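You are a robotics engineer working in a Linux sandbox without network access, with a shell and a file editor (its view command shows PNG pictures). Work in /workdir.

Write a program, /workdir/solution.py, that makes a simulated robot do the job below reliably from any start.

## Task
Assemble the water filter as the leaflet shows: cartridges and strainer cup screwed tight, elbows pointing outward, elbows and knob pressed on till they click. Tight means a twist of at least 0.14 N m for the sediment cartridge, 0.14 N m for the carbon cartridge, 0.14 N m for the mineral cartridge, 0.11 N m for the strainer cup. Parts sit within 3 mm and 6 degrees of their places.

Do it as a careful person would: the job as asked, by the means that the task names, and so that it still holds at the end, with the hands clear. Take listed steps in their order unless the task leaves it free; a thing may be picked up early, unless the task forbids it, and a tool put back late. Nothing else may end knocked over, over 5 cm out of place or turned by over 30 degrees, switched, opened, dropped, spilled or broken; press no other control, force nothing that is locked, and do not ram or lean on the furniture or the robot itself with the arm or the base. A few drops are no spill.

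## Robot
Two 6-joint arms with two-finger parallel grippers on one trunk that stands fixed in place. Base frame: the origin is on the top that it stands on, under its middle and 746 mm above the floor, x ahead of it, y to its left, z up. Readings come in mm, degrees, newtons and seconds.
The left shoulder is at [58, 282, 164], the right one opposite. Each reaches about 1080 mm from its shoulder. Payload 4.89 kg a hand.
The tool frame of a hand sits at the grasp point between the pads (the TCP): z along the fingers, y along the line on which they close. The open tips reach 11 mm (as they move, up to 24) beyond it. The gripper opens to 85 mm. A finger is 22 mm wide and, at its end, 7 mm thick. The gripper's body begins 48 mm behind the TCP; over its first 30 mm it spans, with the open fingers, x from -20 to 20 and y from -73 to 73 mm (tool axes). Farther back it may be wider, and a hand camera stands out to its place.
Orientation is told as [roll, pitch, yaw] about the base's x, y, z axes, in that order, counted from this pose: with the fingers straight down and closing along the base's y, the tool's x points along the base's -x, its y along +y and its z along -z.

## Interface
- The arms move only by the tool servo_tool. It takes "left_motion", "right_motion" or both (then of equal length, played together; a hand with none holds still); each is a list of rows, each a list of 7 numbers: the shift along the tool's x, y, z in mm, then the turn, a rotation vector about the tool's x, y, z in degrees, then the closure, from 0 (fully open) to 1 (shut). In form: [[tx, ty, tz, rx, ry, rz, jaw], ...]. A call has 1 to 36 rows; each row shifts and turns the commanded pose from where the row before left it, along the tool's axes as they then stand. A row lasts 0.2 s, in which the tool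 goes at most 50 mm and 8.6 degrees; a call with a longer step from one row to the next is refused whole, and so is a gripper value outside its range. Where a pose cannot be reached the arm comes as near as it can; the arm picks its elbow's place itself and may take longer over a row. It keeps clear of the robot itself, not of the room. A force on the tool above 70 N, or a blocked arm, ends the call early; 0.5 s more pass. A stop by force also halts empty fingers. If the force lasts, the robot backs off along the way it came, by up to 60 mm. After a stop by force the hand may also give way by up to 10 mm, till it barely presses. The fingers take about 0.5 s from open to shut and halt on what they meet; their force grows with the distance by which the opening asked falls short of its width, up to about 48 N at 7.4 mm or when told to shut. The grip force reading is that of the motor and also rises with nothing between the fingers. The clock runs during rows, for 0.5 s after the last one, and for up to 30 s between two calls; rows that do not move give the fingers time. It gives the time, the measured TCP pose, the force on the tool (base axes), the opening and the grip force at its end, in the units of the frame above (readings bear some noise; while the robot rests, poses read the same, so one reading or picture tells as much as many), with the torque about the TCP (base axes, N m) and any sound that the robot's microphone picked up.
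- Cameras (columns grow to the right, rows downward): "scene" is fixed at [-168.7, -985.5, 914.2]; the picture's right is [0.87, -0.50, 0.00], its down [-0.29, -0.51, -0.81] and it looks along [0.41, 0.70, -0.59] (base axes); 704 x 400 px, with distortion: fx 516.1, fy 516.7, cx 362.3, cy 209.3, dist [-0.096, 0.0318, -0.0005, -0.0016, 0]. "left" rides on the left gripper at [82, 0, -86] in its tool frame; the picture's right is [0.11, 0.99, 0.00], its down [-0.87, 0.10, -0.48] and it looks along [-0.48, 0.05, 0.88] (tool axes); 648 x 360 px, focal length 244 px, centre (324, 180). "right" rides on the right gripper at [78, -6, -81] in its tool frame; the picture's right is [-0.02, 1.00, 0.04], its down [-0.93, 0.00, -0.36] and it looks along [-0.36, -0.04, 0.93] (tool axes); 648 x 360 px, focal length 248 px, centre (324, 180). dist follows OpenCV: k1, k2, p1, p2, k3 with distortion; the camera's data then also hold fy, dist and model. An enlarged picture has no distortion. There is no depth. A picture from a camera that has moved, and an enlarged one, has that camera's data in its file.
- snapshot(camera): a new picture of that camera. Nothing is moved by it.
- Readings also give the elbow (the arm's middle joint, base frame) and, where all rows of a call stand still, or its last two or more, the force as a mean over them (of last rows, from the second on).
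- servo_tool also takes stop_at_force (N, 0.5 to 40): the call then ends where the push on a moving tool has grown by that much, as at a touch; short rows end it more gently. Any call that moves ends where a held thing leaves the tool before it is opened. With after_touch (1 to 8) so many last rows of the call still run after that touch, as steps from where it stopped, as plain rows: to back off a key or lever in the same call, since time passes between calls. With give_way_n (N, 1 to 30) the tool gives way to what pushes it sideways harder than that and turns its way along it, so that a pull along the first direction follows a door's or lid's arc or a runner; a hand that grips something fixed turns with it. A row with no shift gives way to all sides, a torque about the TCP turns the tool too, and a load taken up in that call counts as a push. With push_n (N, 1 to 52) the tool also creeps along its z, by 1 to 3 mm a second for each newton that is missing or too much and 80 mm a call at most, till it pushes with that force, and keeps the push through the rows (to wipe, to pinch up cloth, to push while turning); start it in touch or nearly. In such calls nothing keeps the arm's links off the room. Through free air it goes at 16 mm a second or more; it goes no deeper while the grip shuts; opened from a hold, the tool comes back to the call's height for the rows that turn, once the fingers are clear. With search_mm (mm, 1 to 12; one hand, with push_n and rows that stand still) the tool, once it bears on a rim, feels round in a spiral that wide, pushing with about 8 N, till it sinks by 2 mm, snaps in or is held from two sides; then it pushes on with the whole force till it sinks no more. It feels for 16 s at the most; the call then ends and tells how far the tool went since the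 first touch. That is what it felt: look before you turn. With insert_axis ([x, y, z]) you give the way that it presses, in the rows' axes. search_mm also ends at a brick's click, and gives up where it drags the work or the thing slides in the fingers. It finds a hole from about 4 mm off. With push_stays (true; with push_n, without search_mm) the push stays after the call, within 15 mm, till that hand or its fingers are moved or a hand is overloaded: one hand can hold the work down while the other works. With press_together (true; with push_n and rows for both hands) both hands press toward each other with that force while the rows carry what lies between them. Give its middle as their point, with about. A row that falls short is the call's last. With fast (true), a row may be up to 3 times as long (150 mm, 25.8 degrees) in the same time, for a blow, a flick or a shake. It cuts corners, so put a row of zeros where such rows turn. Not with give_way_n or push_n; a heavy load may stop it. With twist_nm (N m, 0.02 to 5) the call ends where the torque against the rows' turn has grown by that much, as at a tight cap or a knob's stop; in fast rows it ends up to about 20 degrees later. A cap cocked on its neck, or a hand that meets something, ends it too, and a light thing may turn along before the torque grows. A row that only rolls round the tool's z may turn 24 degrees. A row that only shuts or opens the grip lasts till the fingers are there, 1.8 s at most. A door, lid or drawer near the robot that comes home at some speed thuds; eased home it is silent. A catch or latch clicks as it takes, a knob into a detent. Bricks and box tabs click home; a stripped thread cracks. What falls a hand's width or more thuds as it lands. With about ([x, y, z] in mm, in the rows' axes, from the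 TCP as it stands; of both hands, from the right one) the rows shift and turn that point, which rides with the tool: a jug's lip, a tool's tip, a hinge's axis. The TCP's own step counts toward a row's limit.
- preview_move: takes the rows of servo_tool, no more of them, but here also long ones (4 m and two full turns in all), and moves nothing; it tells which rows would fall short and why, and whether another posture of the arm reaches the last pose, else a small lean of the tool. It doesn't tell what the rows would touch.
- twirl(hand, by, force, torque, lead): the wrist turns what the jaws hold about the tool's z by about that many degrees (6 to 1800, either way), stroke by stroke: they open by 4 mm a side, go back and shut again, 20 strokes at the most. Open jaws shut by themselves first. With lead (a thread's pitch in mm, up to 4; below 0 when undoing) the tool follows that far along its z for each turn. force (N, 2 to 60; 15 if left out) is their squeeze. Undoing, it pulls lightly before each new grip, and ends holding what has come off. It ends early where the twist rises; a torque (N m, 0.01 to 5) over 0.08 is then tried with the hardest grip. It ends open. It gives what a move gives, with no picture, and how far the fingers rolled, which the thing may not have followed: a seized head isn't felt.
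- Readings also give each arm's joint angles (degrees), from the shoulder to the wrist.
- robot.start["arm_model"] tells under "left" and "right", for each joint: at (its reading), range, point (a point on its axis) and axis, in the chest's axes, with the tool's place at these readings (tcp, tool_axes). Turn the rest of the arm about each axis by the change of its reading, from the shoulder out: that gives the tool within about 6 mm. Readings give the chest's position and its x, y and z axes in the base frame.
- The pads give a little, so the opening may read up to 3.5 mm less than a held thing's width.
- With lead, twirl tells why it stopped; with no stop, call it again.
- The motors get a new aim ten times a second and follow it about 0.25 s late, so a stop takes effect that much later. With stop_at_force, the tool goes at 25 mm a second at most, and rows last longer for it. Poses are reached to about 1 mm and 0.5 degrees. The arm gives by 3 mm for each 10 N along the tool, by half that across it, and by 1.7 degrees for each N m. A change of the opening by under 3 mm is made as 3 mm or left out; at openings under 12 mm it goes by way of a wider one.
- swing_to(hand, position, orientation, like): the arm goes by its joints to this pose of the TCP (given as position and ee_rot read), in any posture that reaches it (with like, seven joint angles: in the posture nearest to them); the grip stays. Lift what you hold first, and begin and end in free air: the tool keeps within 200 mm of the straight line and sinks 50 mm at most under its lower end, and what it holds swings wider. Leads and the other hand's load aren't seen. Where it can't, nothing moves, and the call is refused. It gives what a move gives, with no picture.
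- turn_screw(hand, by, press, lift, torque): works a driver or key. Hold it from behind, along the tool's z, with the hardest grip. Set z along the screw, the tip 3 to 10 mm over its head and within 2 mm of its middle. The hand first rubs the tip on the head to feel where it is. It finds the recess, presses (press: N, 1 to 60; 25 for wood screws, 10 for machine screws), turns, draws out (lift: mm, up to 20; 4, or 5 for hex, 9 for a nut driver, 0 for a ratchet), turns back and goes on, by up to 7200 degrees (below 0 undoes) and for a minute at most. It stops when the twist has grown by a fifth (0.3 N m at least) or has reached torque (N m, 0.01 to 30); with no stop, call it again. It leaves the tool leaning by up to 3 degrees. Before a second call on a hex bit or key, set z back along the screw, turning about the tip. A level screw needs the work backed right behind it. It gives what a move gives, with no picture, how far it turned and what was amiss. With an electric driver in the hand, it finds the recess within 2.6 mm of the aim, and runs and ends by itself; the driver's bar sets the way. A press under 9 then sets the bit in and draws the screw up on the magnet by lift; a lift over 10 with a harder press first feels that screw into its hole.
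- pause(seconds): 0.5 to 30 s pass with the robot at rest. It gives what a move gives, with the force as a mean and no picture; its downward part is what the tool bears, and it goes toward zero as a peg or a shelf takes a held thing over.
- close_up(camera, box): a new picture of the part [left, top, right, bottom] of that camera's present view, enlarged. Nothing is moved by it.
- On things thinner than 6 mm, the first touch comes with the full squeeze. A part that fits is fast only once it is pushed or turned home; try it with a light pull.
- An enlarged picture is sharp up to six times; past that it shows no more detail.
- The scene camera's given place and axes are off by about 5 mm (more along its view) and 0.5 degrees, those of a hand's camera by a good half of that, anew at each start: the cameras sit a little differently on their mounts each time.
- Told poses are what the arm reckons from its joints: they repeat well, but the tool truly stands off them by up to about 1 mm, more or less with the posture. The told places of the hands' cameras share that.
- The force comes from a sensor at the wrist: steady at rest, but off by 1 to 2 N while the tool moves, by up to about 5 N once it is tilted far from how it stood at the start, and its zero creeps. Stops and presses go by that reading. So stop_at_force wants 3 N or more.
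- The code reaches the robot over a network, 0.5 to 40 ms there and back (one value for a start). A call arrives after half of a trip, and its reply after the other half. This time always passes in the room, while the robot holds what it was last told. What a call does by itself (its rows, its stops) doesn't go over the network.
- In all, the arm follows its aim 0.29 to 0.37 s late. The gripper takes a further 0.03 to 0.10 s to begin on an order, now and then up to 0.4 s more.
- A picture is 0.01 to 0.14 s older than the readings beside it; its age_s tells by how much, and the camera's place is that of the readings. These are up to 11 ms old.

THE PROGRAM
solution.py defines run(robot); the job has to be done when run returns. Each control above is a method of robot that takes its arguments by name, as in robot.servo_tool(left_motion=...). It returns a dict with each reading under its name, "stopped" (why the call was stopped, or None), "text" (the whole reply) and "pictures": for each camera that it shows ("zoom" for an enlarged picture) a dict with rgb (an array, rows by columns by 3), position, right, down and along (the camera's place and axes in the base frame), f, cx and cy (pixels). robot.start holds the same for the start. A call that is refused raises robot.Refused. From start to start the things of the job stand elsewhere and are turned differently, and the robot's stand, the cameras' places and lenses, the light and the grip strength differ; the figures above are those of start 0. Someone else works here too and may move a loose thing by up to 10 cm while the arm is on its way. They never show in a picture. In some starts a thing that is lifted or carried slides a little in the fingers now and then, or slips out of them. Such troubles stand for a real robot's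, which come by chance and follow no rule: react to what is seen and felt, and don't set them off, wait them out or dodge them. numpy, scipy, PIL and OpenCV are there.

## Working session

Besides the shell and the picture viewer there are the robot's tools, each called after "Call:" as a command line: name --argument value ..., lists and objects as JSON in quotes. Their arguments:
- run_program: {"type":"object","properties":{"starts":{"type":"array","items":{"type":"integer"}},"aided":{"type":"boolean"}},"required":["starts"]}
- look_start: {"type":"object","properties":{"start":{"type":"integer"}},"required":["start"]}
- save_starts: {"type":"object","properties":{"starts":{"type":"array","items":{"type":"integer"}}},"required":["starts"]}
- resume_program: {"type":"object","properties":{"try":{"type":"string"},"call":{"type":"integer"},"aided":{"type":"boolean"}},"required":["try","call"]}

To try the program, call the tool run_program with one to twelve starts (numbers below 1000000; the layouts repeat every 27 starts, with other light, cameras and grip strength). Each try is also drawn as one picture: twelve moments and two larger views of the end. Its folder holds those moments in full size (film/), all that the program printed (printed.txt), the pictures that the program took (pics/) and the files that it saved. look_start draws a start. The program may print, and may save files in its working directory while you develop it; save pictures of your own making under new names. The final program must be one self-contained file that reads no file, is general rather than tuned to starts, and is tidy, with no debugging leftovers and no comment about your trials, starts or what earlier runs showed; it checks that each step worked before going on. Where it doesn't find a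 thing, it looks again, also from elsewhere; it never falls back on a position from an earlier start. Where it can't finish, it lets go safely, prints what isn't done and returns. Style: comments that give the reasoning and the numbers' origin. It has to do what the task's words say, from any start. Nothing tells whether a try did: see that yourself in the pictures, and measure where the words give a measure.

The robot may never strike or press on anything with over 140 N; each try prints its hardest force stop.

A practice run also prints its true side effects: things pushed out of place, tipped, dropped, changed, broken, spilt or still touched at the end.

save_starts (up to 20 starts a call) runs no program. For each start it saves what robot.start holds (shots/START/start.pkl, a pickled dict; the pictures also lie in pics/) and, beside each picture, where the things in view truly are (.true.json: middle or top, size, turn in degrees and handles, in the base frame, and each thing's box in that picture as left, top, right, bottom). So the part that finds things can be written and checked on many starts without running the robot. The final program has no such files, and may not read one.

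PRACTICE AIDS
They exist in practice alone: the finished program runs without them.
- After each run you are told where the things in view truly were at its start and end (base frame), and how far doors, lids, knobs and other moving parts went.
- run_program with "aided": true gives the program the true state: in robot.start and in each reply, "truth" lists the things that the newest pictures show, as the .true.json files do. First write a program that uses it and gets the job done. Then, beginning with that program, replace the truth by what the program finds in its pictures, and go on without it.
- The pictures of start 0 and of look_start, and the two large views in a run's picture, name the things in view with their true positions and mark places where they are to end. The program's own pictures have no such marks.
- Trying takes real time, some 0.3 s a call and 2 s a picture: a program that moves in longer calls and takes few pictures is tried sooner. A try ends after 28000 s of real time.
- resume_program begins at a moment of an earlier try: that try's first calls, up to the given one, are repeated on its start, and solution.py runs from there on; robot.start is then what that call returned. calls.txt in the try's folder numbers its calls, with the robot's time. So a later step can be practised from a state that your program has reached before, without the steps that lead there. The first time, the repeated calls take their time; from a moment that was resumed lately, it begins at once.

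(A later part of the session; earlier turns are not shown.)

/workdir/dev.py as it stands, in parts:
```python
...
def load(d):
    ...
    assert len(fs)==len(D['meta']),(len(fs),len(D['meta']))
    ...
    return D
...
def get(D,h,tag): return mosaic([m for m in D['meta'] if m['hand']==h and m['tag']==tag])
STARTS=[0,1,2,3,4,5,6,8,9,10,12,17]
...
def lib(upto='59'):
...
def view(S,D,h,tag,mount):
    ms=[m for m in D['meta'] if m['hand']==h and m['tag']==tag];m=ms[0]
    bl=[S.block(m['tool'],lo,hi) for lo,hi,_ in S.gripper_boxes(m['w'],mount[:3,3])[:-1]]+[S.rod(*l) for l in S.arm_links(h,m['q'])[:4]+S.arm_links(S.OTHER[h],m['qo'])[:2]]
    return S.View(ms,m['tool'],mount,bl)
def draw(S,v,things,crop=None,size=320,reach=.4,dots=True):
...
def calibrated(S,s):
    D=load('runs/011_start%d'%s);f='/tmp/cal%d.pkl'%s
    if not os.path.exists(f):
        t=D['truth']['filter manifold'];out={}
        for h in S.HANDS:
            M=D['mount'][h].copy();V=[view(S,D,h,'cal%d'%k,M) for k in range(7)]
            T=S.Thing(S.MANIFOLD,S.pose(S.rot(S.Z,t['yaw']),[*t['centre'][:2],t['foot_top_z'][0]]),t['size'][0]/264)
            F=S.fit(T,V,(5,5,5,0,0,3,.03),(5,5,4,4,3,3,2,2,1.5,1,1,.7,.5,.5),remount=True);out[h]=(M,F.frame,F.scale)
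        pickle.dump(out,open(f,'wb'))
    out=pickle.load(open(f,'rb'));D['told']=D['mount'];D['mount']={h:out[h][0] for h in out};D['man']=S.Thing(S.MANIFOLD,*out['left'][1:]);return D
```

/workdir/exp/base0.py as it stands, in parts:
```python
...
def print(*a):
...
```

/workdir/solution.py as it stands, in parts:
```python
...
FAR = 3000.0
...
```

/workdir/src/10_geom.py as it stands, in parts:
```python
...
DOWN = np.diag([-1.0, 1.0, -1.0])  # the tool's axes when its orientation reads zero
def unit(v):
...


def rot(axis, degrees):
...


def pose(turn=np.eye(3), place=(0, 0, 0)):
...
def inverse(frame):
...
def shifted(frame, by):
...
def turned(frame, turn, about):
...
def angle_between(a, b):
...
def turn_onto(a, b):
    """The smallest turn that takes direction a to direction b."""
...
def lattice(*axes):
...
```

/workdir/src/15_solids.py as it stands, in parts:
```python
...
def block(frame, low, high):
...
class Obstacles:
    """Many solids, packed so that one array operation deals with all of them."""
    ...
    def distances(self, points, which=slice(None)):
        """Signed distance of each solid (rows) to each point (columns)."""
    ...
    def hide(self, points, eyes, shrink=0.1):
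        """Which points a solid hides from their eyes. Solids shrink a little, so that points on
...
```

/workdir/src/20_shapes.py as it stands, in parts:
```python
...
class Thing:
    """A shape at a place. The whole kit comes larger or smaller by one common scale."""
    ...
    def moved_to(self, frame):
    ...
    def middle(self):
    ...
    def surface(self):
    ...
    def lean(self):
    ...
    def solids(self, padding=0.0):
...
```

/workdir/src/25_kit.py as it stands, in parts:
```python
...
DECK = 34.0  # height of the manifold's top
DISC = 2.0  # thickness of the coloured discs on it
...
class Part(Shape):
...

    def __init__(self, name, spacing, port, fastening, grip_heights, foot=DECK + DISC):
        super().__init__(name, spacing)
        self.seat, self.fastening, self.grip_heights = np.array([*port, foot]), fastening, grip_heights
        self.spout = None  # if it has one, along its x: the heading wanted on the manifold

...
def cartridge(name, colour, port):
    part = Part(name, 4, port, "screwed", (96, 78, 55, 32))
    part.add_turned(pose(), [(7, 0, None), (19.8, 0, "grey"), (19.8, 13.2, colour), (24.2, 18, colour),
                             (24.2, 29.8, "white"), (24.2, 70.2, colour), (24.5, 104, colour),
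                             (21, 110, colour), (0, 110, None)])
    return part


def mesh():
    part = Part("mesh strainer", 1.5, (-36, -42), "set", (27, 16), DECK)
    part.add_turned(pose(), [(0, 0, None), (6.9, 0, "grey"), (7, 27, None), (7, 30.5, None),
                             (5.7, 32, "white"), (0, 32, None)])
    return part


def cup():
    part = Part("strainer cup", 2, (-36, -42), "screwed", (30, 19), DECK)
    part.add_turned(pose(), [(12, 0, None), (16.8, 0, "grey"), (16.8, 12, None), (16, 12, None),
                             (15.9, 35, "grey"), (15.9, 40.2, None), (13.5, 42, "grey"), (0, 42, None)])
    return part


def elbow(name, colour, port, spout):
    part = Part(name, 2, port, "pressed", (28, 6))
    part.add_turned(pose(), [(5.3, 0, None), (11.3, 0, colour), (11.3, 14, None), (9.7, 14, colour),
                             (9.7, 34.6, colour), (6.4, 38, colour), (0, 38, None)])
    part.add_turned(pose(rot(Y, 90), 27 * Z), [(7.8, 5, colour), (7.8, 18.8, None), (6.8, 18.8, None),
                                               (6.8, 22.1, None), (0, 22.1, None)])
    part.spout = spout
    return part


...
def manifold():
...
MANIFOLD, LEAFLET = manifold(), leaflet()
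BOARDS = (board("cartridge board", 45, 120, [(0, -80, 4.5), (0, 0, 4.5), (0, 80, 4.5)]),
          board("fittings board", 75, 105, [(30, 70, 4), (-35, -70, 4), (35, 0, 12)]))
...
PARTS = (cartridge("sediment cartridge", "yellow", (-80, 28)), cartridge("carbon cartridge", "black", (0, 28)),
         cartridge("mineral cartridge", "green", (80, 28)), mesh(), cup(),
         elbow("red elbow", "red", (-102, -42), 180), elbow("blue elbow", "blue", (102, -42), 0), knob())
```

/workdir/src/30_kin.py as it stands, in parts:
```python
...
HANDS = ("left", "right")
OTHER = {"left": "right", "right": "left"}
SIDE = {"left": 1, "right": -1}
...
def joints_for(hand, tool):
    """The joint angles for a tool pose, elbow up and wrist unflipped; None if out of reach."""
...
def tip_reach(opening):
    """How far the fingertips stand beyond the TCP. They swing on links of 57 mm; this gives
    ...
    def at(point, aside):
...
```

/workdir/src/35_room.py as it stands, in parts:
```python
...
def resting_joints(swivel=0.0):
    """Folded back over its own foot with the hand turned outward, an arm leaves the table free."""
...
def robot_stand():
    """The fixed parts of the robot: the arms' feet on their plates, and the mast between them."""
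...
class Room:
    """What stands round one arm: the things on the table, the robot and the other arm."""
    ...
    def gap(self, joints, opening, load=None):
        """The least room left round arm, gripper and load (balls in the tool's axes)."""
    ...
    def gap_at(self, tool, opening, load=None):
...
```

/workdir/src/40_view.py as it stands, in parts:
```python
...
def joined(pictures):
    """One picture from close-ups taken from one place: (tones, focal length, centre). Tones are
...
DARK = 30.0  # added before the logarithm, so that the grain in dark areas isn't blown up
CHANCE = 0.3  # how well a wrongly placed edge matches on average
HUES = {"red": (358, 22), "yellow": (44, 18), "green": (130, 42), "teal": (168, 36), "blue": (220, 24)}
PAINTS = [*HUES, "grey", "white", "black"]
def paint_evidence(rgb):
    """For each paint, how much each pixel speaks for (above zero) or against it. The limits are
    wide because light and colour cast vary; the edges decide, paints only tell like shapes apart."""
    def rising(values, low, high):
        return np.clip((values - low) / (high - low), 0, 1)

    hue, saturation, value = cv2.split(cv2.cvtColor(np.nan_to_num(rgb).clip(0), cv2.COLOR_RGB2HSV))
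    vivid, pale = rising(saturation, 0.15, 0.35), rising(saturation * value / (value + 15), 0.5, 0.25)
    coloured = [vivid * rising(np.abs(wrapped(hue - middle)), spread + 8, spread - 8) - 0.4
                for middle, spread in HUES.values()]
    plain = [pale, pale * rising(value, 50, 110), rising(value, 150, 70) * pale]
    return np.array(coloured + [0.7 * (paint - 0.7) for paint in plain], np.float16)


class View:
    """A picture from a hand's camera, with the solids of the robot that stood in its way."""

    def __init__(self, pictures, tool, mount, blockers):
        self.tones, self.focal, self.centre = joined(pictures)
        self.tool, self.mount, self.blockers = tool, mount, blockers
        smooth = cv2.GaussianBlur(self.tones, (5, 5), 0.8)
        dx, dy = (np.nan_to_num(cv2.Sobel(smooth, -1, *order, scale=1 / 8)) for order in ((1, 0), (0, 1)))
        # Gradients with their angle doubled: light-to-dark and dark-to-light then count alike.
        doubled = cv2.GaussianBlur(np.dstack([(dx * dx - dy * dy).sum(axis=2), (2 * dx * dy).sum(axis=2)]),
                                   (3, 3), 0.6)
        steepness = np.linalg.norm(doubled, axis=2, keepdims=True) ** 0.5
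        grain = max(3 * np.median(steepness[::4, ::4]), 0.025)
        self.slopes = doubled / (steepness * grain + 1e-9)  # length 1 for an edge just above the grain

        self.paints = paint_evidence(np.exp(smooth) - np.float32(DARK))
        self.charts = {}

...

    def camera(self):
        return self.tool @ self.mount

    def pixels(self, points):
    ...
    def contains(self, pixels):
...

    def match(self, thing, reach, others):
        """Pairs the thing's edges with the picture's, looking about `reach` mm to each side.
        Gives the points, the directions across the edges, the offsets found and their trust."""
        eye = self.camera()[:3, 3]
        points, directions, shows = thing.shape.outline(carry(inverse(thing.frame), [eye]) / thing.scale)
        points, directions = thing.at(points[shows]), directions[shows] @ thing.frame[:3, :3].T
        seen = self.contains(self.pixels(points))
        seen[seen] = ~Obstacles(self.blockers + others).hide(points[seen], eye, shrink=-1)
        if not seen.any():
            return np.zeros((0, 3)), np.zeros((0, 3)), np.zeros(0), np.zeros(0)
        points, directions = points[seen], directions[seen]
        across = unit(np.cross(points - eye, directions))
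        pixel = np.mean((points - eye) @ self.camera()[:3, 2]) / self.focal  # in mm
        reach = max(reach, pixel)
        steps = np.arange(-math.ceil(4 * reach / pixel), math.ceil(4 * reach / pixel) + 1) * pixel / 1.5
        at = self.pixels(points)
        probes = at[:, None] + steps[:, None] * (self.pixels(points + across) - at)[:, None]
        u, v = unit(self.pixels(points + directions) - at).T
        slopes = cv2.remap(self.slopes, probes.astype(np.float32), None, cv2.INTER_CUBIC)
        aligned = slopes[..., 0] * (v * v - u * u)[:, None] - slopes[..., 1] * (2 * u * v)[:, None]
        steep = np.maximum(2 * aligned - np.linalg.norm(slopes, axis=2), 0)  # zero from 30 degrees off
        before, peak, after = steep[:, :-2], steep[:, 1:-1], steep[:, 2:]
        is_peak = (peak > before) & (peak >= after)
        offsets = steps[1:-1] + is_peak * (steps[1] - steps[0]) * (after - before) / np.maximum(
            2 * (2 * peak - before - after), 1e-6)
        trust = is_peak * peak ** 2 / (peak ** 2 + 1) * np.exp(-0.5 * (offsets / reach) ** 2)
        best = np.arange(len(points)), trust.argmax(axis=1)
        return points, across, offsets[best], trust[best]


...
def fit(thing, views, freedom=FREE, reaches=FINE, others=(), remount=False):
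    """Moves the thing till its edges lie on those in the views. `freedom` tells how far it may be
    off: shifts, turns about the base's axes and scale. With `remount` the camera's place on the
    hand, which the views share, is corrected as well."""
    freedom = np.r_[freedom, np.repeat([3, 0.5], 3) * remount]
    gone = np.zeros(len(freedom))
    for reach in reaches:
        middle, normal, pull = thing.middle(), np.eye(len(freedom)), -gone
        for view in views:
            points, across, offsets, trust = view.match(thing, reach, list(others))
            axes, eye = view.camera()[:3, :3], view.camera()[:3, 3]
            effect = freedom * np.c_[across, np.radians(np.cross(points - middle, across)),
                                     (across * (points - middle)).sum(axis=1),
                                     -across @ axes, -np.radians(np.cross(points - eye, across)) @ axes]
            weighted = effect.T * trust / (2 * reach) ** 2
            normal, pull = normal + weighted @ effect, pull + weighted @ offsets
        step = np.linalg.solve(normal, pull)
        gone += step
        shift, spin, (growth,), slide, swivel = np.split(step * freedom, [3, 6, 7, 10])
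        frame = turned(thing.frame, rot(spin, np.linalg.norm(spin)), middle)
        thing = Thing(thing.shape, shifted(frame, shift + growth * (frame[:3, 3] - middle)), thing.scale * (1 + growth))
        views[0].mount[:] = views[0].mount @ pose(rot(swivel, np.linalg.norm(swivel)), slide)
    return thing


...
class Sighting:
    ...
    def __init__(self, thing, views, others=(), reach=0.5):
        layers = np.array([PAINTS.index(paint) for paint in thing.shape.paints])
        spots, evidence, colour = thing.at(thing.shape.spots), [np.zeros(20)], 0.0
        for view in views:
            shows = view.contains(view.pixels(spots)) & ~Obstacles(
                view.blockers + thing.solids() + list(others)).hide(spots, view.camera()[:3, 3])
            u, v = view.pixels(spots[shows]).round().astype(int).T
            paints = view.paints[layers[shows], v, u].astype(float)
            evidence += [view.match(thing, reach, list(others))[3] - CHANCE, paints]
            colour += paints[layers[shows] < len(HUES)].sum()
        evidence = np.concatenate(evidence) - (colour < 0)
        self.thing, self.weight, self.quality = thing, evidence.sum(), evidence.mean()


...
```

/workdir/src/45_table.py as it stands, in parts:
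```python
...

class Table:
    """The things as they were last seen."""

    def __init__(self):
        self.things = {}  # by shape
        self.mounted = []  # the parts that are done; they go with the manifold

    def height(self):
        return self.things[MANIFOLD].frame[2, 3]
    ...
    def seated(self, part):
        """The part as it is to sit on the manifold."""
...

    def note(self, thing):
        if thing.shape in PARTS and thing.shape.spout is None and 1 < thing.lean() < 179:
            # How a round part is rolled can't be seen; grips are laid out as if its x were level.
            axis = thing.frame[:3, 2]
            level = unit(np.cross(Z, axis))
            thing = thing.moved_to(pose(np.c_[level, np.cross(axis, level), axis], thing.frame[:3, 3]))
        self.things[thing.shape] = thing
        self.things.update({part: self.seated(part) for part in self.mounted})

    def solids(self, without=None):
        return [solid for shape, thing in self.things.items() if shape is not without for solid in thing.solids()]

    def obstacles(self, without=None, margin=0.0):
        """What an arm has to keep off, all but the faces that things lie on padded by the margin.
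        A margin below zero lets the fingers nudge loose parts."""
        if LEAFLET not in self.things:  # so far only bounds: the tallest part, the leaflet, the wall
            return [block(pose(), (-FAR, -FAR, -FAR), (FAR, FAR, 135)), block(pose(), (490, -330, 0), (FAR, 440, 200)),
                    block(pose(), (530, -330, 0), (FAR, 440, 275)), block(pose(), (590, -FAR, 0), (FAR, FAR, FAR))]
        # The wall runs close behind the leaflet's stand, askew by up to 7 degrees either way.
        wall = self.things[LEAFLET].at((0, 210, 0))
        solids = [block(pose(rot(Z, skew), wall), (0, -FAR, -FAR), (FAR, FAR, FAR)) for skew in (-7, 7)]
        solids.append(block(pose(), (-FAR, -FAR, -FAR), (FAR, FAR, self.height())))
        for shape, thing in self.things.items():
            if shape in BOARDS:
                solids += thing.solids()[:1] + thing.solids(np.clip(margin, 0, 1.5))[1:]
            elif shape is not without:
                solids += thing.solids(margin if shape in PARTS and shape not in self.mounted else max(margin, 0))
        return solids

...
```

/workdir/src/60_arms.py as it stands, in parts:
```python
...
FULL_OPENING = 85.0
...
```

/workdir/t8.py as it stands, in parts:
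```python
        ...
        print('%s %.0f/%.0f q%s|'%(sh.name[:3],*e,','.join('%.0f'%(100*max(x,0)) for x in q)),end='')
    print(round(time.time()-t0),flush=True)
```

```bash
cd /workdir && cat > t9.py <<'EOF'
from dev import *
S=lib();from sol import *
fits={}
for f in('0','2','9'):fits.update(pickle.load(open('/tmp/fits%s.pkl'%f,'rb')))
def samp(T,V,paints):
    out=[]
    for v in V:
        sp=T.at(T.shape.spots);ok=v.contains(v.pixels(sp))&~Obstacles(v.blockers+T.solids()).hide(sp,v.camera()[:3,3])&np.isin(T.shape.paints,paints)
        u,w=v.pixels(sp[ok]).round().astype(int).T;out.append(np.exp(cv2.blur(v.tones,(3,3))[w,u])-30)
    o=np.concatenate(out);return o[np.isfinite(o[:,0])]
def hs(c):
    h=cv2.cvtColor(c[None].astype('f4').clip(.1),cv2.COLOR_RGB2HSV)[0];return '%3.0f/%2.0f'%(np.median((h[:,0]+60)%360-60),100*np.median(h[:,1]))
for s in STARTS:
    D=calibrated(S,s);man=D['man'];a=b='%2d '%s
    for h,ps in(('left',[0,2,1]),('right',[5,6,7,4,3])):
        w=samp(man,[view(S,D,h,'cal%d'%k,D['mount'][h]) for k in range(4)],['white','grey']);w=w[w.max(1)<245];w=np.median(w/w.mean(1,keepdims=True),0);a+=str(w).ljust(17);b+=' '*17
        V=[view(S,D,h,'scan%d'%k,D['mount'][h]) for k in range(3)]
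        for i in ps:
            c=samp(Thing(PARTS[i],fits[s,PARTS[i].name],man.scale),V,[*HUES,'black']+(['grey'] if i==4 else ['white'] if i==3 else []));a+=' '+hs(c);b+=' '+hs(c/w)
        a+=' |';b+=' |'
    print(a);print(b)
EOF
python3 t9.py
```

```text
 0 [1.13 0.99 0.87]   41/81  95/40  22/30 |[1.13 0.99 0.88]    9/83 225/59 154/37  19/24  20/25 |
 0                    48/75 127/36  25/10 |                   10/78 224/68 171/45  24/ 6 -13/ 5 |
 1 [1.06 1.04 0.89]   39/72 105/58  38/20 |[1.08 1.04 0.88]   11/84 219/50 142/45  56/15  46/17 |
 1                    38/66 113/55  25/ 6 |                   10/80 224/59 159/47 203/ 5 256/ 2 |Traceback (most recent call last):
  File "/workdir/t9.py", line 19, in <module>
    c=samp(Thing(PARTS[i],fits[s,PARTS[i].name],man.scale),V,[*HUES,'black']+(['grey'] if i==4 else ['white'] if i==3 else []));a+=' '+hs(c);b+=' '+hs(c/w)
                                                                                                                                       ~~^^^
  File "/workdir/t9.py", line 12, in hs
    h=cv2.cvtColor(c[None].astype('f4').clip(.1),cv2.COLOR_RGB2HSV)[0];return '%3.0f/%2.0f'%(np.median((h[:,0]+60)%360-60),100*np.median(h[:,1]))
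      ~~~~~~~~~~~~^^^^^^^^^^^^^^^^^^^^^^^^^^^^^^^^^^^^^^^^^^^^^^^^^
cv2.error: OpenCV(4.12.0) /io/opencv/modules/imgproc/src/color.cpp:199: error: (-215:Assertion failed) !_src.empty() in function 'cvtColor'
```

```bash
cd /workdir && sed -i "s/^def hs(c):/def hs(c):\n    if not len(c): return '   -  '/" t9.py && python3 t9.py | tail -n +5
```

```text
 2 [1.05 1.04 0.91]   46/72 115/47  40/27 |[1.06 1.05 0.88]   15/91 222/53 167/43  47/16    -   |
 2                    45/67 125/45  35/16 |                   15/89 227/61 189/48 227/ 7    -   |
 3 [1.13 1.   0.87]   40/76 113/45  33/24 |[1.06 1.01 0.93]   -7/67 212/55 168/65  33/24  33/19 |
 3                    46/69 136/45  78/ 5 |                  -11/66 215/60 176/67  32/14  29/ 7 |
 4 [1.16 0.97 0.87]   37/80 106/45  24/35 |[1.12 0.98 0.91]    0/78 219/60 168/40  15/14  22/26 |
 4                    46/73 130/47  38/14 |                   -2/74 219/68 183/48 214/ 7  30/13 |
 5 [1.08 0.98 0.94]   45/87 130/48  23/21 |[1.05 0.98 0.97]    7/80 224/62 185/43  29/26   2/ 1 |
 5                    52/86 140/48  41/ 9 |                    7/79 222/65 185/47  41/20 187/ 6 |
 6 [1.04 1.02 0.94]   43/57 107/42  41/13 |[1.08 1.   0.91]   -4/75 214/60 139/28  39/12  41/14 |
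 6                    44/53 117/40  38/ 5 |                   -6/74 217/66 154/30 193/ 5 154/ 3 |
 8 [1.04 1.04 0.92]   44/77 118/51  40/22 |[1.07 1.04 0.89]    3/80 215/62 160/46  34/32  47/22 |
 8                    44/74 127/47  24/11 |                    0/77 220/69 179/49  27/18  45/ 6 |
 9 [1.01 1.02 0.96]   45/71 127/45  33/ 8 |[1.06 1.02 0.92]    3/74 217/56 177/56  30/31  43/13 |
 9                    44/70 131/43  28/ 9 |                    0/71 220/62 188/61  25/21  85/ 1 |
10 [0.89 1.05 1.05]   61/67 138/60 158/21 |[1.06 1.02 0.91]   11/87 221/61 163/42  39/13  43/18 |
10                    46/71 132/54  75/13 |                   10/84 223/66 178/44 193/ 5  47/ 4 |
12 [1.06 1.02 0.92]   38/75  98/44  27/15 |[1.06 1.02 0.91]    3/72 217/55 162/55  49/10  41/14 |
12                    39/71 109/40  22/ 9 |                    0/68 220/61 173/57 212/ 5 224/ 1 |
17 [1.06 1.04 0.89]   42/84  36/39  36/39 |[1.05 1.05 0.9 ]    3/77 216/53 153/63  41/29  52/21 |
17                    42/80  30/27  30/27 |                    0/74 221/60 162/63  30/17  39/ 8 |
```

```bash
cd /workdir && python3 - <<'EOF'
s=open('src/40_view.py').read()
s=s.replace('HUES = {"red": (358, 22), "yellow": (44, 18), "green": (130, 42), "teal": (168, 36), "blue": (220, 24)}',
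 'HUES = {"red": (2, 22), "yellow": (45, 18), "green": (125, 35), "teal": (172, 32), "blue": (221, 20)}')
s=s.replace("rising(saturation, 0.15, 0.35), rising(saturation * value / (value + 15), 0.5, 0.25)","rising(saturation, 0.12, 0.3), rising(saturation * value / (value + 15), 0.38, 0.15)")
s=s.replace('''class View:
    """A picture from a hand's camera, with the solids of the robot that stood in its way."""

    def __init__(self, pictures, tool, mount, blockers):
        self.tones, self.focal, self.centre = joined(pictures)
        self.tool, self.mount, self.blockers = tool, mount, blockers
''','''class Camera:
    """A hand's camera. Its mount and colour cast are corrected once it has seen the manifold."""

    def __init__(self, picture, tool):
        axes = np.c_[picture["right"], picture["down"], picture["along"]]
        self.mount = inverse(tool) @ pose(Rotation.from_matrix(axes).as_matrix(), picture["position"])
        self.focal, self.size = picture["f"], np.array(picture["rgb"].shape[1::-1])
        self.cast = np.ones(3, np.float32)


class View:
    """A picture from a hand's camera, with the solids of the robot that stood in its way."""

    def __init__(self, pictures, tool, camera, blockers):
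        self.tones, self.focal, self.centre = joined(pictures)
        self.tool, self.camera, self.blockers = tool, camera, blockers
''')
s=s.replace("paint_evidence(np.exp(smooth) - np.float32(DARK))","paint_evidence((np.exp(smooth) - np.float32(DARK)) / camera.cast)")
s=s.replace("def camera(self):\n        return self.tool @ self.mount","def frame(self):\n        return self.tool @ self.camera.mount").replace(".camera()",".frame()")
s=s.replace("views[0].mount[:] = views[0].mount @ pose","views[0].camera.mount @= pose")
s=s.replace('''    def match(self''','''    def spots_of(self, thing, others=()):
        """Which of the thing's paint spots show, and their pixels as an index (rows, columns)."""
        spots = thing.at(thing.shape.spots)
        hidden = Obstacles(self.blockers + thing.solids() + list(others)).hide(spots, self.frame()[:3, 3])
        shows = self.contains(self.pixels(spots)) & ~hidden
        return shows, tuple(self.pixels(spots[shows]).round().astype(int).T[::-1])

    def match(self''')
s=s.replace('''        spots, evidence, colour = thing.at(thing.shape.spots), [np.zeros(20)], 0.0
        for view in views:
            shows = view.contains(view.pixels(spots)) & ~Obstacles(
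                view.blockers + thing.solids() + list(others)).hide(spots, view.frame()[:3, 3])
            u, v = view.pixels(spots[shows]).round().astype(int).T
            paints = view.paints[layers[shows], v, u].astype(float)
''','''        evidence, colour = [np.zeros(20)], 0.0
        for view in views:
            shows, pixels = view.spots_of(thing, others)
            paints = view.paints[(layers[shows], *pixels)].astype(float)
''')
open('src/40_view.py','w').write(s)

s=open('src/45_table.py').read()
a=s.index('    def note(');b=s.index('    def solids(')
s=s[:a]+'''    def note(self, thing):
        self.things[thing.shape] = squared(thing) if thing.shape in PARTS else thing
        self.things.update({part: self.seated(part) for part in self.mounted})

'''+s[b:]
s=s.replace('''class Table:''','''def squared(thing):
    """A resting part without what is noise in its fit: if it stands, it stands straight, and a
    round one, whose roll can't be seen, has its x level."""
    turn, axis = thing.frame[:3, :3], thing.frame[:3, 2]
    if not 5 < thing.lean() < 175:
        axis = np.sign(axis[2]) * Z
    if thing.shape.spout is None:
        level = unit(np.cross(Z, axis) + 1e-6 * X)
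        squaring = np.c_[level, np.cross(axis, level), axis] @ turn.T
    else:
        squaring = turn_onto(turn[:, 2], axis)
    return thing.moved_to(turned(thing.frame, squaring, thing.middle()))


class Table:''')
a=s.index('        if LEAFLET not in self.things');b=s.index('        # The wall runs')
s=s[:a]+'''        if LEAFLET not in self.things:  # till it is seen, keep out of where it may stand
            return [block(pose(), (490, -330, 0), (FAR, 440, 200)), block(pose(), (530, -330, 0), (FAR, 440, 275)),
                    block(pose(), (590, -FAR, 0), (FAR, FAR, FAR))]
'''+s[b:]
open('src/45_table.py','w').write(s)
s=open('dev.py').read()
s=s.replace("return S.View(ms,m['tool'],mount,bl)","return S.View(ms,m['tool'],types.SimpleNamespace(mount=mount,cast=D.get('cast',{}).get(h,np.ones(3,'f4'))),bl)")
s=s.replace("out[h]=(M,F.frame,F.scale)","out[h]=(M,F.frame,F.scale);out[h+'c']=S.colour_cast(F,V)").replace("{h:out[h][0] for h in out}","{h:out[h][0] for h in S.HANDS};D['cast']={h:out[h+'c'] for h in S.HANDS}")
open('dev.py','w').write(s)
EOF
rm /tmp/cal*.pkl
cat >> src/40_view.py <<'EOF'


def colour_cast(thing, views):
    """How the camera tints the thing's white and grey faces, where they aren't overexposed."""
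    colours = [np.full((1, 3), 100, np.float32)]
    for view in views:
        shows, pixels = view.spots_of(thing)
        colours.append(np.exp(view.tones[pixels][np.isin(thing.shape.paints, ["white", "grey"])[shows]]) - DARK)
    colours = np.concatenate(colours)
    colours = colours[colours.max(axis=1) < 245]
    return np.median(colours / colours.mean(axis=1, keepdims=True), axis=0)
EOF
cat > src/50_plan.py <<'EOF'


# ---------------------------------------------------------------------------
# Choosing a hand, a grip and a place
# ---------------------------------------------------------------------------

HOVER = 65.0  # how far back along the fingers a hand waits and looks before it closes in
LIFT = 30.0  # loads rise and sink this far straight up and down
LEAST_GAP = 1.3  # the arm's and the cameras' errors together


class Grip:
    """A way to hold a part: `hold` is the part's frame in the tool's. The fingertips reach `inset`
    beyond the point of its axis at `height`, and open by `slack` on each side."""

    def __init__(self, thing, turn, height, inset, slack):
        from_tips = (thing.scale * (thing.shape.surface - height * Z)) @ turn - inset * Z
        pinched = from_tips[(np.abs(from_tips[:, 0]) < 11) & (np.abs(from_tips[:, 2] + 19) < 20), 1]
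        self.width = np.ptp(pinched)
        self.opening = min(self.width + 2 * slack, FULL_OPENING)
        centring = np.array([0, -(pinched.min() + pinched.max()) / 2, tip_reach(self.width) - inset])
        self.hold = pose(turn.T, centring - thing.scale * height * turn[2])

    def tool(self, frame, back=0.0):
        """The tool's pose for the part in this frame, drawn back along the fingers."""
        return frame @ inverse(self.hold) @ pose(place=-back * Z)

    def passes_over(self, thing, room):
        """Whether the open hand gets into this grip without touching the part."""
        part, gripper = Obstacles(thing.moved_to(self.hold).solids()), room.gripper(self.opening)
        return all(part.gap(gripper - [0, 0, back, 0]) > LEAST_GAP for back in (0, 12, 30))

    def fits_in(self, room, frame):
        """Whether there is room to come, close and lift; or, backward, to set down and leave."""
        stations = ([(self.tool(frame), self.width)]
                    + [(self.tool(frame, back), self.opening) for back in (0, HOVER, 12, 32)]
                    + [(shifted(self.tool(frame), up * Z), self.width) for up in (LIFT, LIFT / 2)])
        return all(room.gap_at(*station) >= LEAST_GAP for station in stations)


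def grip_turn(roll, lean, flip):
    """The tool's axes in a part's: it closes across the part's axis, along its x turned by roll,
    and leans from pointing at the part's foot."""
    return rot(Z, roll) @ rot(X, lean) @ rot(Z, flip) @ DOWN


def top_grips(thing, slack):
    """Grips from straight above, as mounting wants them. An elbow is taken by its back and the end
    of its spout: only so does the hand fit beside the cartridges."""
    part = thing.shape
    for roll in range(0, 360, 15 if part.spout is None else 180):
        yield Grip(thing, grip_turn(roll, 0, 90), part.grip_heights[0], part.inset, slack)


def slanted_grips(thing, slack, to_stand):
    """All other grips, best first. For standing a part up, the hand should lean about as far one
    way when it takes it as the other way when it sets it down."""
    part, options = thing.shape, []
    rolls = range(0, 180, 15) if part.spout is None else (-8, 0, 8, 90)
    turns = [grip_turn(*angles) for angles in itertools.product(rolls, np.arange(-180, 180, 7.5), (90, -90))]
    ways = [(turn, height, rank) for turn in turns for rank, height in enumerate(part.grip_heights)]
    length = part.surface[:, 2].max()
    if length * thing.scale < FULL_OPENING - 2 * slack:  # end to end
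        ways += [(rot(Z, roll) @ rot(X, flip), length / 2, 3) for roll in range(0, 360, 15) for flip in (90, -90)]
    for turn, height, rank in ways:
        _, closing, pointing = (thing.frame[:3, :3] @ turn).T
        skew, tilt = abs(angle_between(closing, Z) - 90), angle_between(pointing, -Z)
        tilt_after = angle_between(turn[:, 2], -Z) * to_stand
        if skew < 32 and max(tilt, tilt_after) < 70:
            cost = skew / 12 + (tilt ** 2 + tilt_after ** 2) / 900 + 0.5 * rank
            options += [(cost + 2 * (1 - share), turn, height, share * part.inset) for share in (1, 0.7, 0.45, 0.2, 0)]
    for _, *option in sorted(options, key=lambda option: option[0]):
        yield Grip(thing, *option, slack)


class Move:
    """A hand takes a part with a grip and brings it into a frame; None stands for its seat. The
    other arm meanwhile rests with its first joint at `swivel`."""

    def __init__(self, hand, swivel, grip, goal):
        self.hand, self.swivel, self.grip, self.goal = hand, swivel, grip, goal


class Planner:
    """Finds the next move for one part. Only a part that stands can be taken from above and
    mounted, so any other is first stood up on a free place, or brought to where that can be done."""

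    def __init__(self, table, lenses, part):
        self.table, self.lenses, self.thing = table, lenses, table.things[part]
        near = "left" if self.thing.middle()[1] > 0 else "right"
        self.stances = [(hand, swivel) for swivel in (0, 35, -60) for hand in (near, OTHER[near])]
        self.rooms = {}

    def room(self, hand, swivel, margin):
        if (hand, swivel, margin) not in self.rooms:
            things = self.table.obstacles(self.thing.shape, margin)
            self.rooms[hand, swivel, margin] = Room(hand, things, self.lenses, resting_joints(swivel))
        return self.rooms[hand, swivel, margin]

    def free_places(self, hand):
        """A few places on the bare table, roomy and near ones first, out of the arms' own way."""
        places = lattice(np.arange(240, 620, 20), SIDE[hand] * np.arange(-100, 461, 20), [self.table.height()])
        walls = self.table.obstacles()[:2]
        clear = Obstacles(self.table.solids(self.thing.shape) + robot_stand() + walls).distances(places + 5 * Z).min(axis=0)
        worth = np.minimum(clear, 110) - 0.1 * np.linalg.norm(places - self.thing.middle(), axis=1)
        worth[clear < 42] = -FAR
        while worth.max() > -FAR:
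            place = places[worth.argmax()]
            yield place
            worth[np.linalg.norm(places - place, axis=1) < 70] = -FAR

    def placings(self, hand, grip, to_stand):
        """Frames in which the part could be set down: standing, or else lying."""
        turn = self.thing.frame[:3, :3]
        if to_stand or self.thing.lean() < 30:
            turn = turn_onto(turn[:, 2], Z) @ turn
        elif self.thing.lean() > 150:  # from its head onto its side, by leaning the hand the other way
            turn = rot(np.cross(Z, grip.tool(self.thing.frame)[:3, 2]), 90) @ turn
        else:
            turn = turn_onto(turn[:, 2], turn[:, 2] * [1, 1, 0]) @ turn
        for place in itertools.islice(self.free_places(hand), 8):
            for yaw in sorted(range(-180, 180, 20), key=abs):
                tipped = self.thing.moved_to(pose(rot(Z, yaw) @ turn))
                yield shifted(tipped.frame, place - [*tipped.middle()[:2], tipped.surface()[:, 2].min()])

    def takes(self, grips, hand, swivel, margin):
        room = self.room(hand, swivel, margin)
        return (grip for grip in grips if grip.fits_in(room, self.thing.frame) and grip.passes_over(self.thing, room))

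    def mountings(self, margin, slack):
        """Best are grips that put the camera in front of the manifold, where it sees most of it."""
        seat, front = self.table.seated(self.thing.shape).frame, -self.table.things[MANIFOLD].frame[:3, 1]
        for hand, swivel in self.stances:
            grips = list(self.takes(top_grips(self.thing, slack), hand, swivel, margin))
            for grip in sorted(grips, key=lambda grip: abs(joints_for(hand, grip.tool(self.thing.frame))[5])):
                goals = [seat @ pose(rot(Z, yaw)) for yaw in range(0, 360 if self.thing.shape.spout is None else 1, 10)]
                for goal in sorted(goals, key=lambda goal: -grip.tool(goal)[:3, 0] @ front):
                    if grip.fits_in(self.room(hand, swivel, 0), goal):
                        yield Move(hand, swivel, grip, goal, True)
                        break

    def shiftings(self, margin, slack, to_stand):
        for hand, swivel in self.stances:
            for grip in itertools.islice(self.takes(slanted_grips(self.thing, slack, to_stand), hand, swivel, margin), 25):
                for goal in self.placings(hand, grip, to_stand):
                    if grip.fits_in(self.room(hand, swivel, 8), goal):
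                        yield Move(hand, swivel, grip, goal, False)
                        break

    def moves(self):
        """Room round the fingers counts for more than saving a move."""
        for margin, slack in ((4, 6), (1.5, 4), (0, 3), (-4, 2.5)):
            if self.thing.lean() < 10:
                yield from self.mountings(margin, slack)
            yield from self.shiftings(margin, slack, to_stand=True)
            yield from self.shiftings(margin, slack, to_stand=False)
EOF
python3 - <<'EOF'
s=open('/workdir/src/50_plan.py').read()
s=s.replace('''into a frame; None stands for its seat. The
    other arm meanwhile rests with its first joint at `swivel`."""

    def __init__(self, hand, swivel, grip, goal):
        self.hand, self.swivel, self.grip, self.goal = hand, swivel, grip, goal
''','''into the frame `goal`, which may be its seat.
    The other arm meanwhile rests with its first joint at `swivel`."""

    def __init__(self, hand, swivel, grip, goal, mounts):
        self.hand, self.swivel, self.grip, self.goal, self.mounts = hand, swivel, grip, goal, mounts
''')
open('/workdir/src/50_plan.py','w').write(s)
s=open('/workdir/src/25_kit.py').read()
s=s.replace("grip_heights, foot=DECK + DISC):","grip_heights, inset, foot=DECK + DISC):").replace("        self.spout = None","        self.inset = inset\n        self.spout = None")
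s=s.replace("(96, 78, 55, 32))","(96, 78, 55, 32), 12)").replace("(27, 16), DECK","(27, 16), 9, DECK").replace("(30, 19), DECK","(30, 19), 11, DECK").replace("(28, 6))","(28, 6), 10)").replace("(20,))","(20,), 9)")
open('/workdir/src/25_kit.py','w').write(s)
s=open('/workdir/t8.py').read()
s=s.replace("    print(round(time.time()-t0),flush=True)","    print(round(time.time()-t0),flush=True);pickle.dump({k.name:(t.frame,t.scale) for k,t in T.things.items()},open('tables/%d.pkl'%s,'wb'))")
open('/workdir/t8.py','w').write(s)
EOF
mkdir -p tables; cat > t10.py <<'EOF'
from dev import *
S=lib();from sol import *
SH={s.name:s for s in(MANIFOLD,LEAFLET,*BOARDS,*PARTS)};lens={h:np.array([80,0,-83.]) for h in HANDS}
for s in [int(a) for a in sys.argv[1:]] or STARTS:
    T=Table()
    for k,v in pickle.load(open('tables/%d.pkl'%s,'rb')).items():T.note(Thing(SH[k],*v))
    print('%2d'%s,end=' ')
    for p in PARTS:
        print(p.name[:3],end=' ')
        for i in range(5):
            t0=time.time();m=next(Planner(T,lens,p).moves(),None);t0=time.time()-t0
            if m is None: print('NONE %.0fs'%t0,end='');break
            g=m.grip;tl=lambda f:angle_between(g.tool(f)[:3,2],-Z)
            print('%s%s%s%s%s'%(m.hand[0].upper(),m.swivel or '','' if m.mounts else '(%.0f>%.0f)'%(tl(T.things[p].frame),tl(m.goal)),'' if g.opening-g.width>11 else '!%.1f'%((g.opening-g.width)/2),'' if t0<2 else '[%.0fs]'%t0),end='',flush=True)
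            if m.mounts:break
            T.note(T.things[p].moved_to(m.goal))
        T.mounted.append(p);T.note(T.things[MANIFOLD]);print(end=' | ')
    print()
EOF
export OMP_NUM_THREADS=1 OPENBLAS_NUM_THREADS=1; (python3 t8.py 0 1 2 3 4 5 > /tmp/o1 &  python3 t8.py 6 8 9 10 12 17 > /tmp/o2; wait); cat /tmp/o1 /tmp/o2 | cut -d'|' -f5-8; timeout 250 python3 t10.py
```

```text
flo 1/0 q48,0|car 1/0 q26,7|str 1/-0 q29|mes 4/11 q13,10
flo 1/0 q41,0|car 2/-0 q31,0|str 1/-1 q31|mes 1/0 q30,7
flo 1/0 q53,0|car 1/-0 q26,0|str 1/-0 q35|mes 1/0 q31,5
flo 1/0 q41,0|car 1/-0 q23,9|str 1/-1 q27|mes 1/0 q28,2
flo 0/0 q44|car 1/0 q23,14|str 1/-0 q29,0|mes 1/0 q17,9
flo 1/0 q45|car 1/0 q30,0|str 1/0 q40|mes 2/0 q29,7
flo 1/0 q44,0|car 2/0 q30,0|str 1/0 q38|mes 1/0 q35,5
flo 1/0 q46,0|car 1/0 q25,1|str 1/-0 q28|mes 1/180 q18,6
flo 2/0 q50,0|car 0/0 q30,0|str 1/0 q46|mes 2/0 q31,6
flo 1/0 q51,0|car 0/0 q25,12|str 1/0 q27,0|mes 1/0 q28,8
flo 2/0 q45,0|car 1/0 q27,0|str 1/1 q27|mes 1/0 q23,7
flo 1/0 q29,0|car 1/-0 q24,0|str 1/-1 q19,0|mes 2/0 q22,11
 0 sed Traceback (most recent call last):
  File "/workdir/t10.py", line 11, in <module>
    t0=time.time();m=next(Planner(T,lens,p).moves(),None);t0=time.time()-t0
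                     ~~~~^^^^^^^^^^^^^^^^^^^^^^^^^^^^^^^^
  File "/tmp/sol_2837.py", line 1117, in moves
    yield from self.shiftings(margin, slack, to_stand=True)
  File "/tmp/sol_2837.py", line 1106, in shiftings
    for grip in itertools.islice(self.takes(slanted_grips(self.thing, slack, to_stand), hand, swivel, margin), 25):
                ~~~~~~~~~~~~~~~~^^^^^^^^^^^^^^^^^^^^^^^^^^^^^^^^^^^^^^^^^^^^^^^^^^^^^^^^^^^^^^^^^^^^^^^^^^^^^^^^^^
  File "/tmp/sol_2837.py", line 1090, in <genexpr>
    return (grip for grip in grips if grip.fits_in(room, self.thing.frame) and grip.passes_over(self.thing, room))
                             ^^^^^
  File "/tmp/sol_2837.py", line 1025, in slanted_grips
    if length * thing.scale < FULL_OPENING - 2 * slack:  # end to end
                              ^^^^^^^^^^^^
NameError: name 'FULL_OPENING' is not defined
```

```bash
cd /workdir && ls -la . src exp tables && wc -l src/*.py
```

```text
.:
total 140
drwxr-xr-x 10 agent agent  4096 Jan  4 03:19 .
drwxr-xr-x 22 root  root   4096 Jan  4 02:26 ..
-rw-r--r--  1 agent agent  3926 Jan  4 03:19 dev.py
-rw-r--r--  1 agent agent  1634 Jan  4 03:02 dims.py
drwxr-xr-x  2 agent agent  4096 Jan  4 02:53 exp
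-rw-r--r--  1 agent agent  1039 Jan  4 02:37 grid.py
-rw-r--r--  1 agent agent   697 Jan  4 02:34 mont.py
drwxr-xr-x  3 agent agent  4096 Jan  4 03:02 old
drwxr-xr-x  2 agent agent  4096 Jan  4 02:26 pics
drwxr-xr-x 26 agent agent  4096 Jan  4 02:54 runs
-rw-r--r--  1 agent agent   136 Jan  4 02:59 short.sh
drwxr-xr-x 32 agent agent  4096 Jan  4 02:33 shots
-rw-r--r--  1 agent agent 24819 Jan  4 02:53 solution.py
drwxr-xr-x  2 agent agent  4096 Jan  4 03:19 src
drwxr-xr-x  3 agent agent  4096 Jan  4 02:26 start0
-rw-r--r--  1 agent agent   759 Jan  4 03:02 t1.py
-rw-r--r--  1 agent agent  1031 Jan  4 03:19 t10.py
-rw-r--r--  1 agent agent  1375 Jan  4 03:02 t2.py
-rw-r--r--  1 agent agent  1649 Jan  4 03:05 t3.py
-rw-r--r--  1 agent agent  1222 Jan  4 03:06 t4.py
-rw-r--r--  1 agent agent   899 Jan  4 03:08 t5.py
-rw-r--r--  1 agent agent  2094 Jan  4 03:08 t6.py
-rw-r--r--  1 agent agent  2048 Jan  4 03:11 t7.py
-rw-r--r--  1 agent agent  1147 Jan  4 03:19 t8.py
-rw-r--r--  1 agent agent  1283 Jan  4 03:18 t9.py
-rw-r--r--  1 agent agent   558 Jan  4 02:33 tab.py
drwxr-xr-x  2 agent agent  4096 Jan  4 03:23 tables
-rw-r--r--  1 agent agent   399 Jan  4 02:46 tri.py

exp:
total 32
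drwxr-xr-x  2 agent agent 4096 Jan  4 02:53 .
drwxr-xr-x 10 agent agent 4096 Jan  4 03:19 ..
-rw-r--r--  1 agent agent 3636 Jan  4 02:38 base0.py
-rw-r--r--  1 agent agent 2346 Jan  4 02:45 bot1.py
-rw-r--r--  1 agent agent 4061 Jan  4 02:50 collect.py
-rw-r--r--  1 agent agent 1251 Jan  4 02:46 e1.py
-rw-r--r--  1 agent agent 1383 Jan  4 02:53 lab.py
-rw-r--r--  1 agent agent 2607 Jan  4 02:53 p2.py

src:
total 100
drwxr-xr-x  2 agent agent  4096 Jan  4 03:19 .
drwxr-xr-x 10 agent agent  4096 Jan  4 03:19 ..
-rw-r--r--  1 agent agent   168 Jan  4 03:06 00_head.py
-rw-r--r--  1 agent agent  1876 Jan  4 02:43 10_geom.py
-rw-r--r--  1 agent agent  4431 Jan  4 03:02 15_solids.py
-rw-r--r--  1 agent agent  5053 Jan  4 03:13 20_shapes.py
-rw-r--r--  1 agent agent  5435 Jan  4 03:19 25_kit.py
-rw-r--r--  1 agent agent  5976 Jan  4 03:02 30_kin.py
-rw-r--r--  1 agent agent  5628 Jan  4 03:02 35_room.py
-rw-r--r--  1 agent agent 15351 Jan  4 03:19 40_view.py
-rw-r--r--  1 agent agent  5139 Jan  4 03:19 45_table.py
-rw-r--r--  1 agent agent  8782 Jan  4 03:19 50_plan.py
-rw-r--r--  1 agent agent  4767 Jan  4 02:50 60_arms.py

tables:
total 56
drwxr-xr-x  2 agent agent 4096 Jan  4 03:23 .
drwxr-xr-x 10 agent agent 4096 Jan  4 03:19 ..
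-rw-r--r--  1 agent agent 2506 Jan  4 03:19 0.pkl
-rw-r--r--  1 agent agent 2506 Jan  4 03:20 1.pkl
-rw-r--r--  1 agent agent 2506 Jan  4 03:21 10.pkl
-rw-r--r--  1 agent agent 2506 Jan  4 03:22 12.pkl
-rw-r--r--  1 agent agent 2506 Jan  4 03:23 17.pkl
-rw-r--r--  1 agent agent 2506 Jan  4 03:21 2.pkl
-rw-r--r--  1 agent agent 2506 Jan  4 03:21 3.pkl
-rw-r--r--  1 agent agent 2506 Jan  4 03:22 4.pkl
-rw-r--r--  1 agent agent 2506 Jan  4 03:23 5.pkl
-rw-r--r--  1 agent agent 2506 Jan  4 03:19 6.pkl
-rw-r--r--  1 agent agent 2506 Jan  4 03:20 8.pkl
-rw-r--r--  1 agent agent 2506 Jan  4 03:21 9.pkl
    8 src/00_head.py
   69 src/10_geom.py
   86 src/15_solids.py
  105 src/20_shapes.py
  108 src/25_kit.py
  117 src/30_kin.py
  109 src/35_room.py
  263 src/40_view.py
   97 src/45_table.py
  156 src/50_plan.py
  106 src/60_arms.py
 1224 total
```

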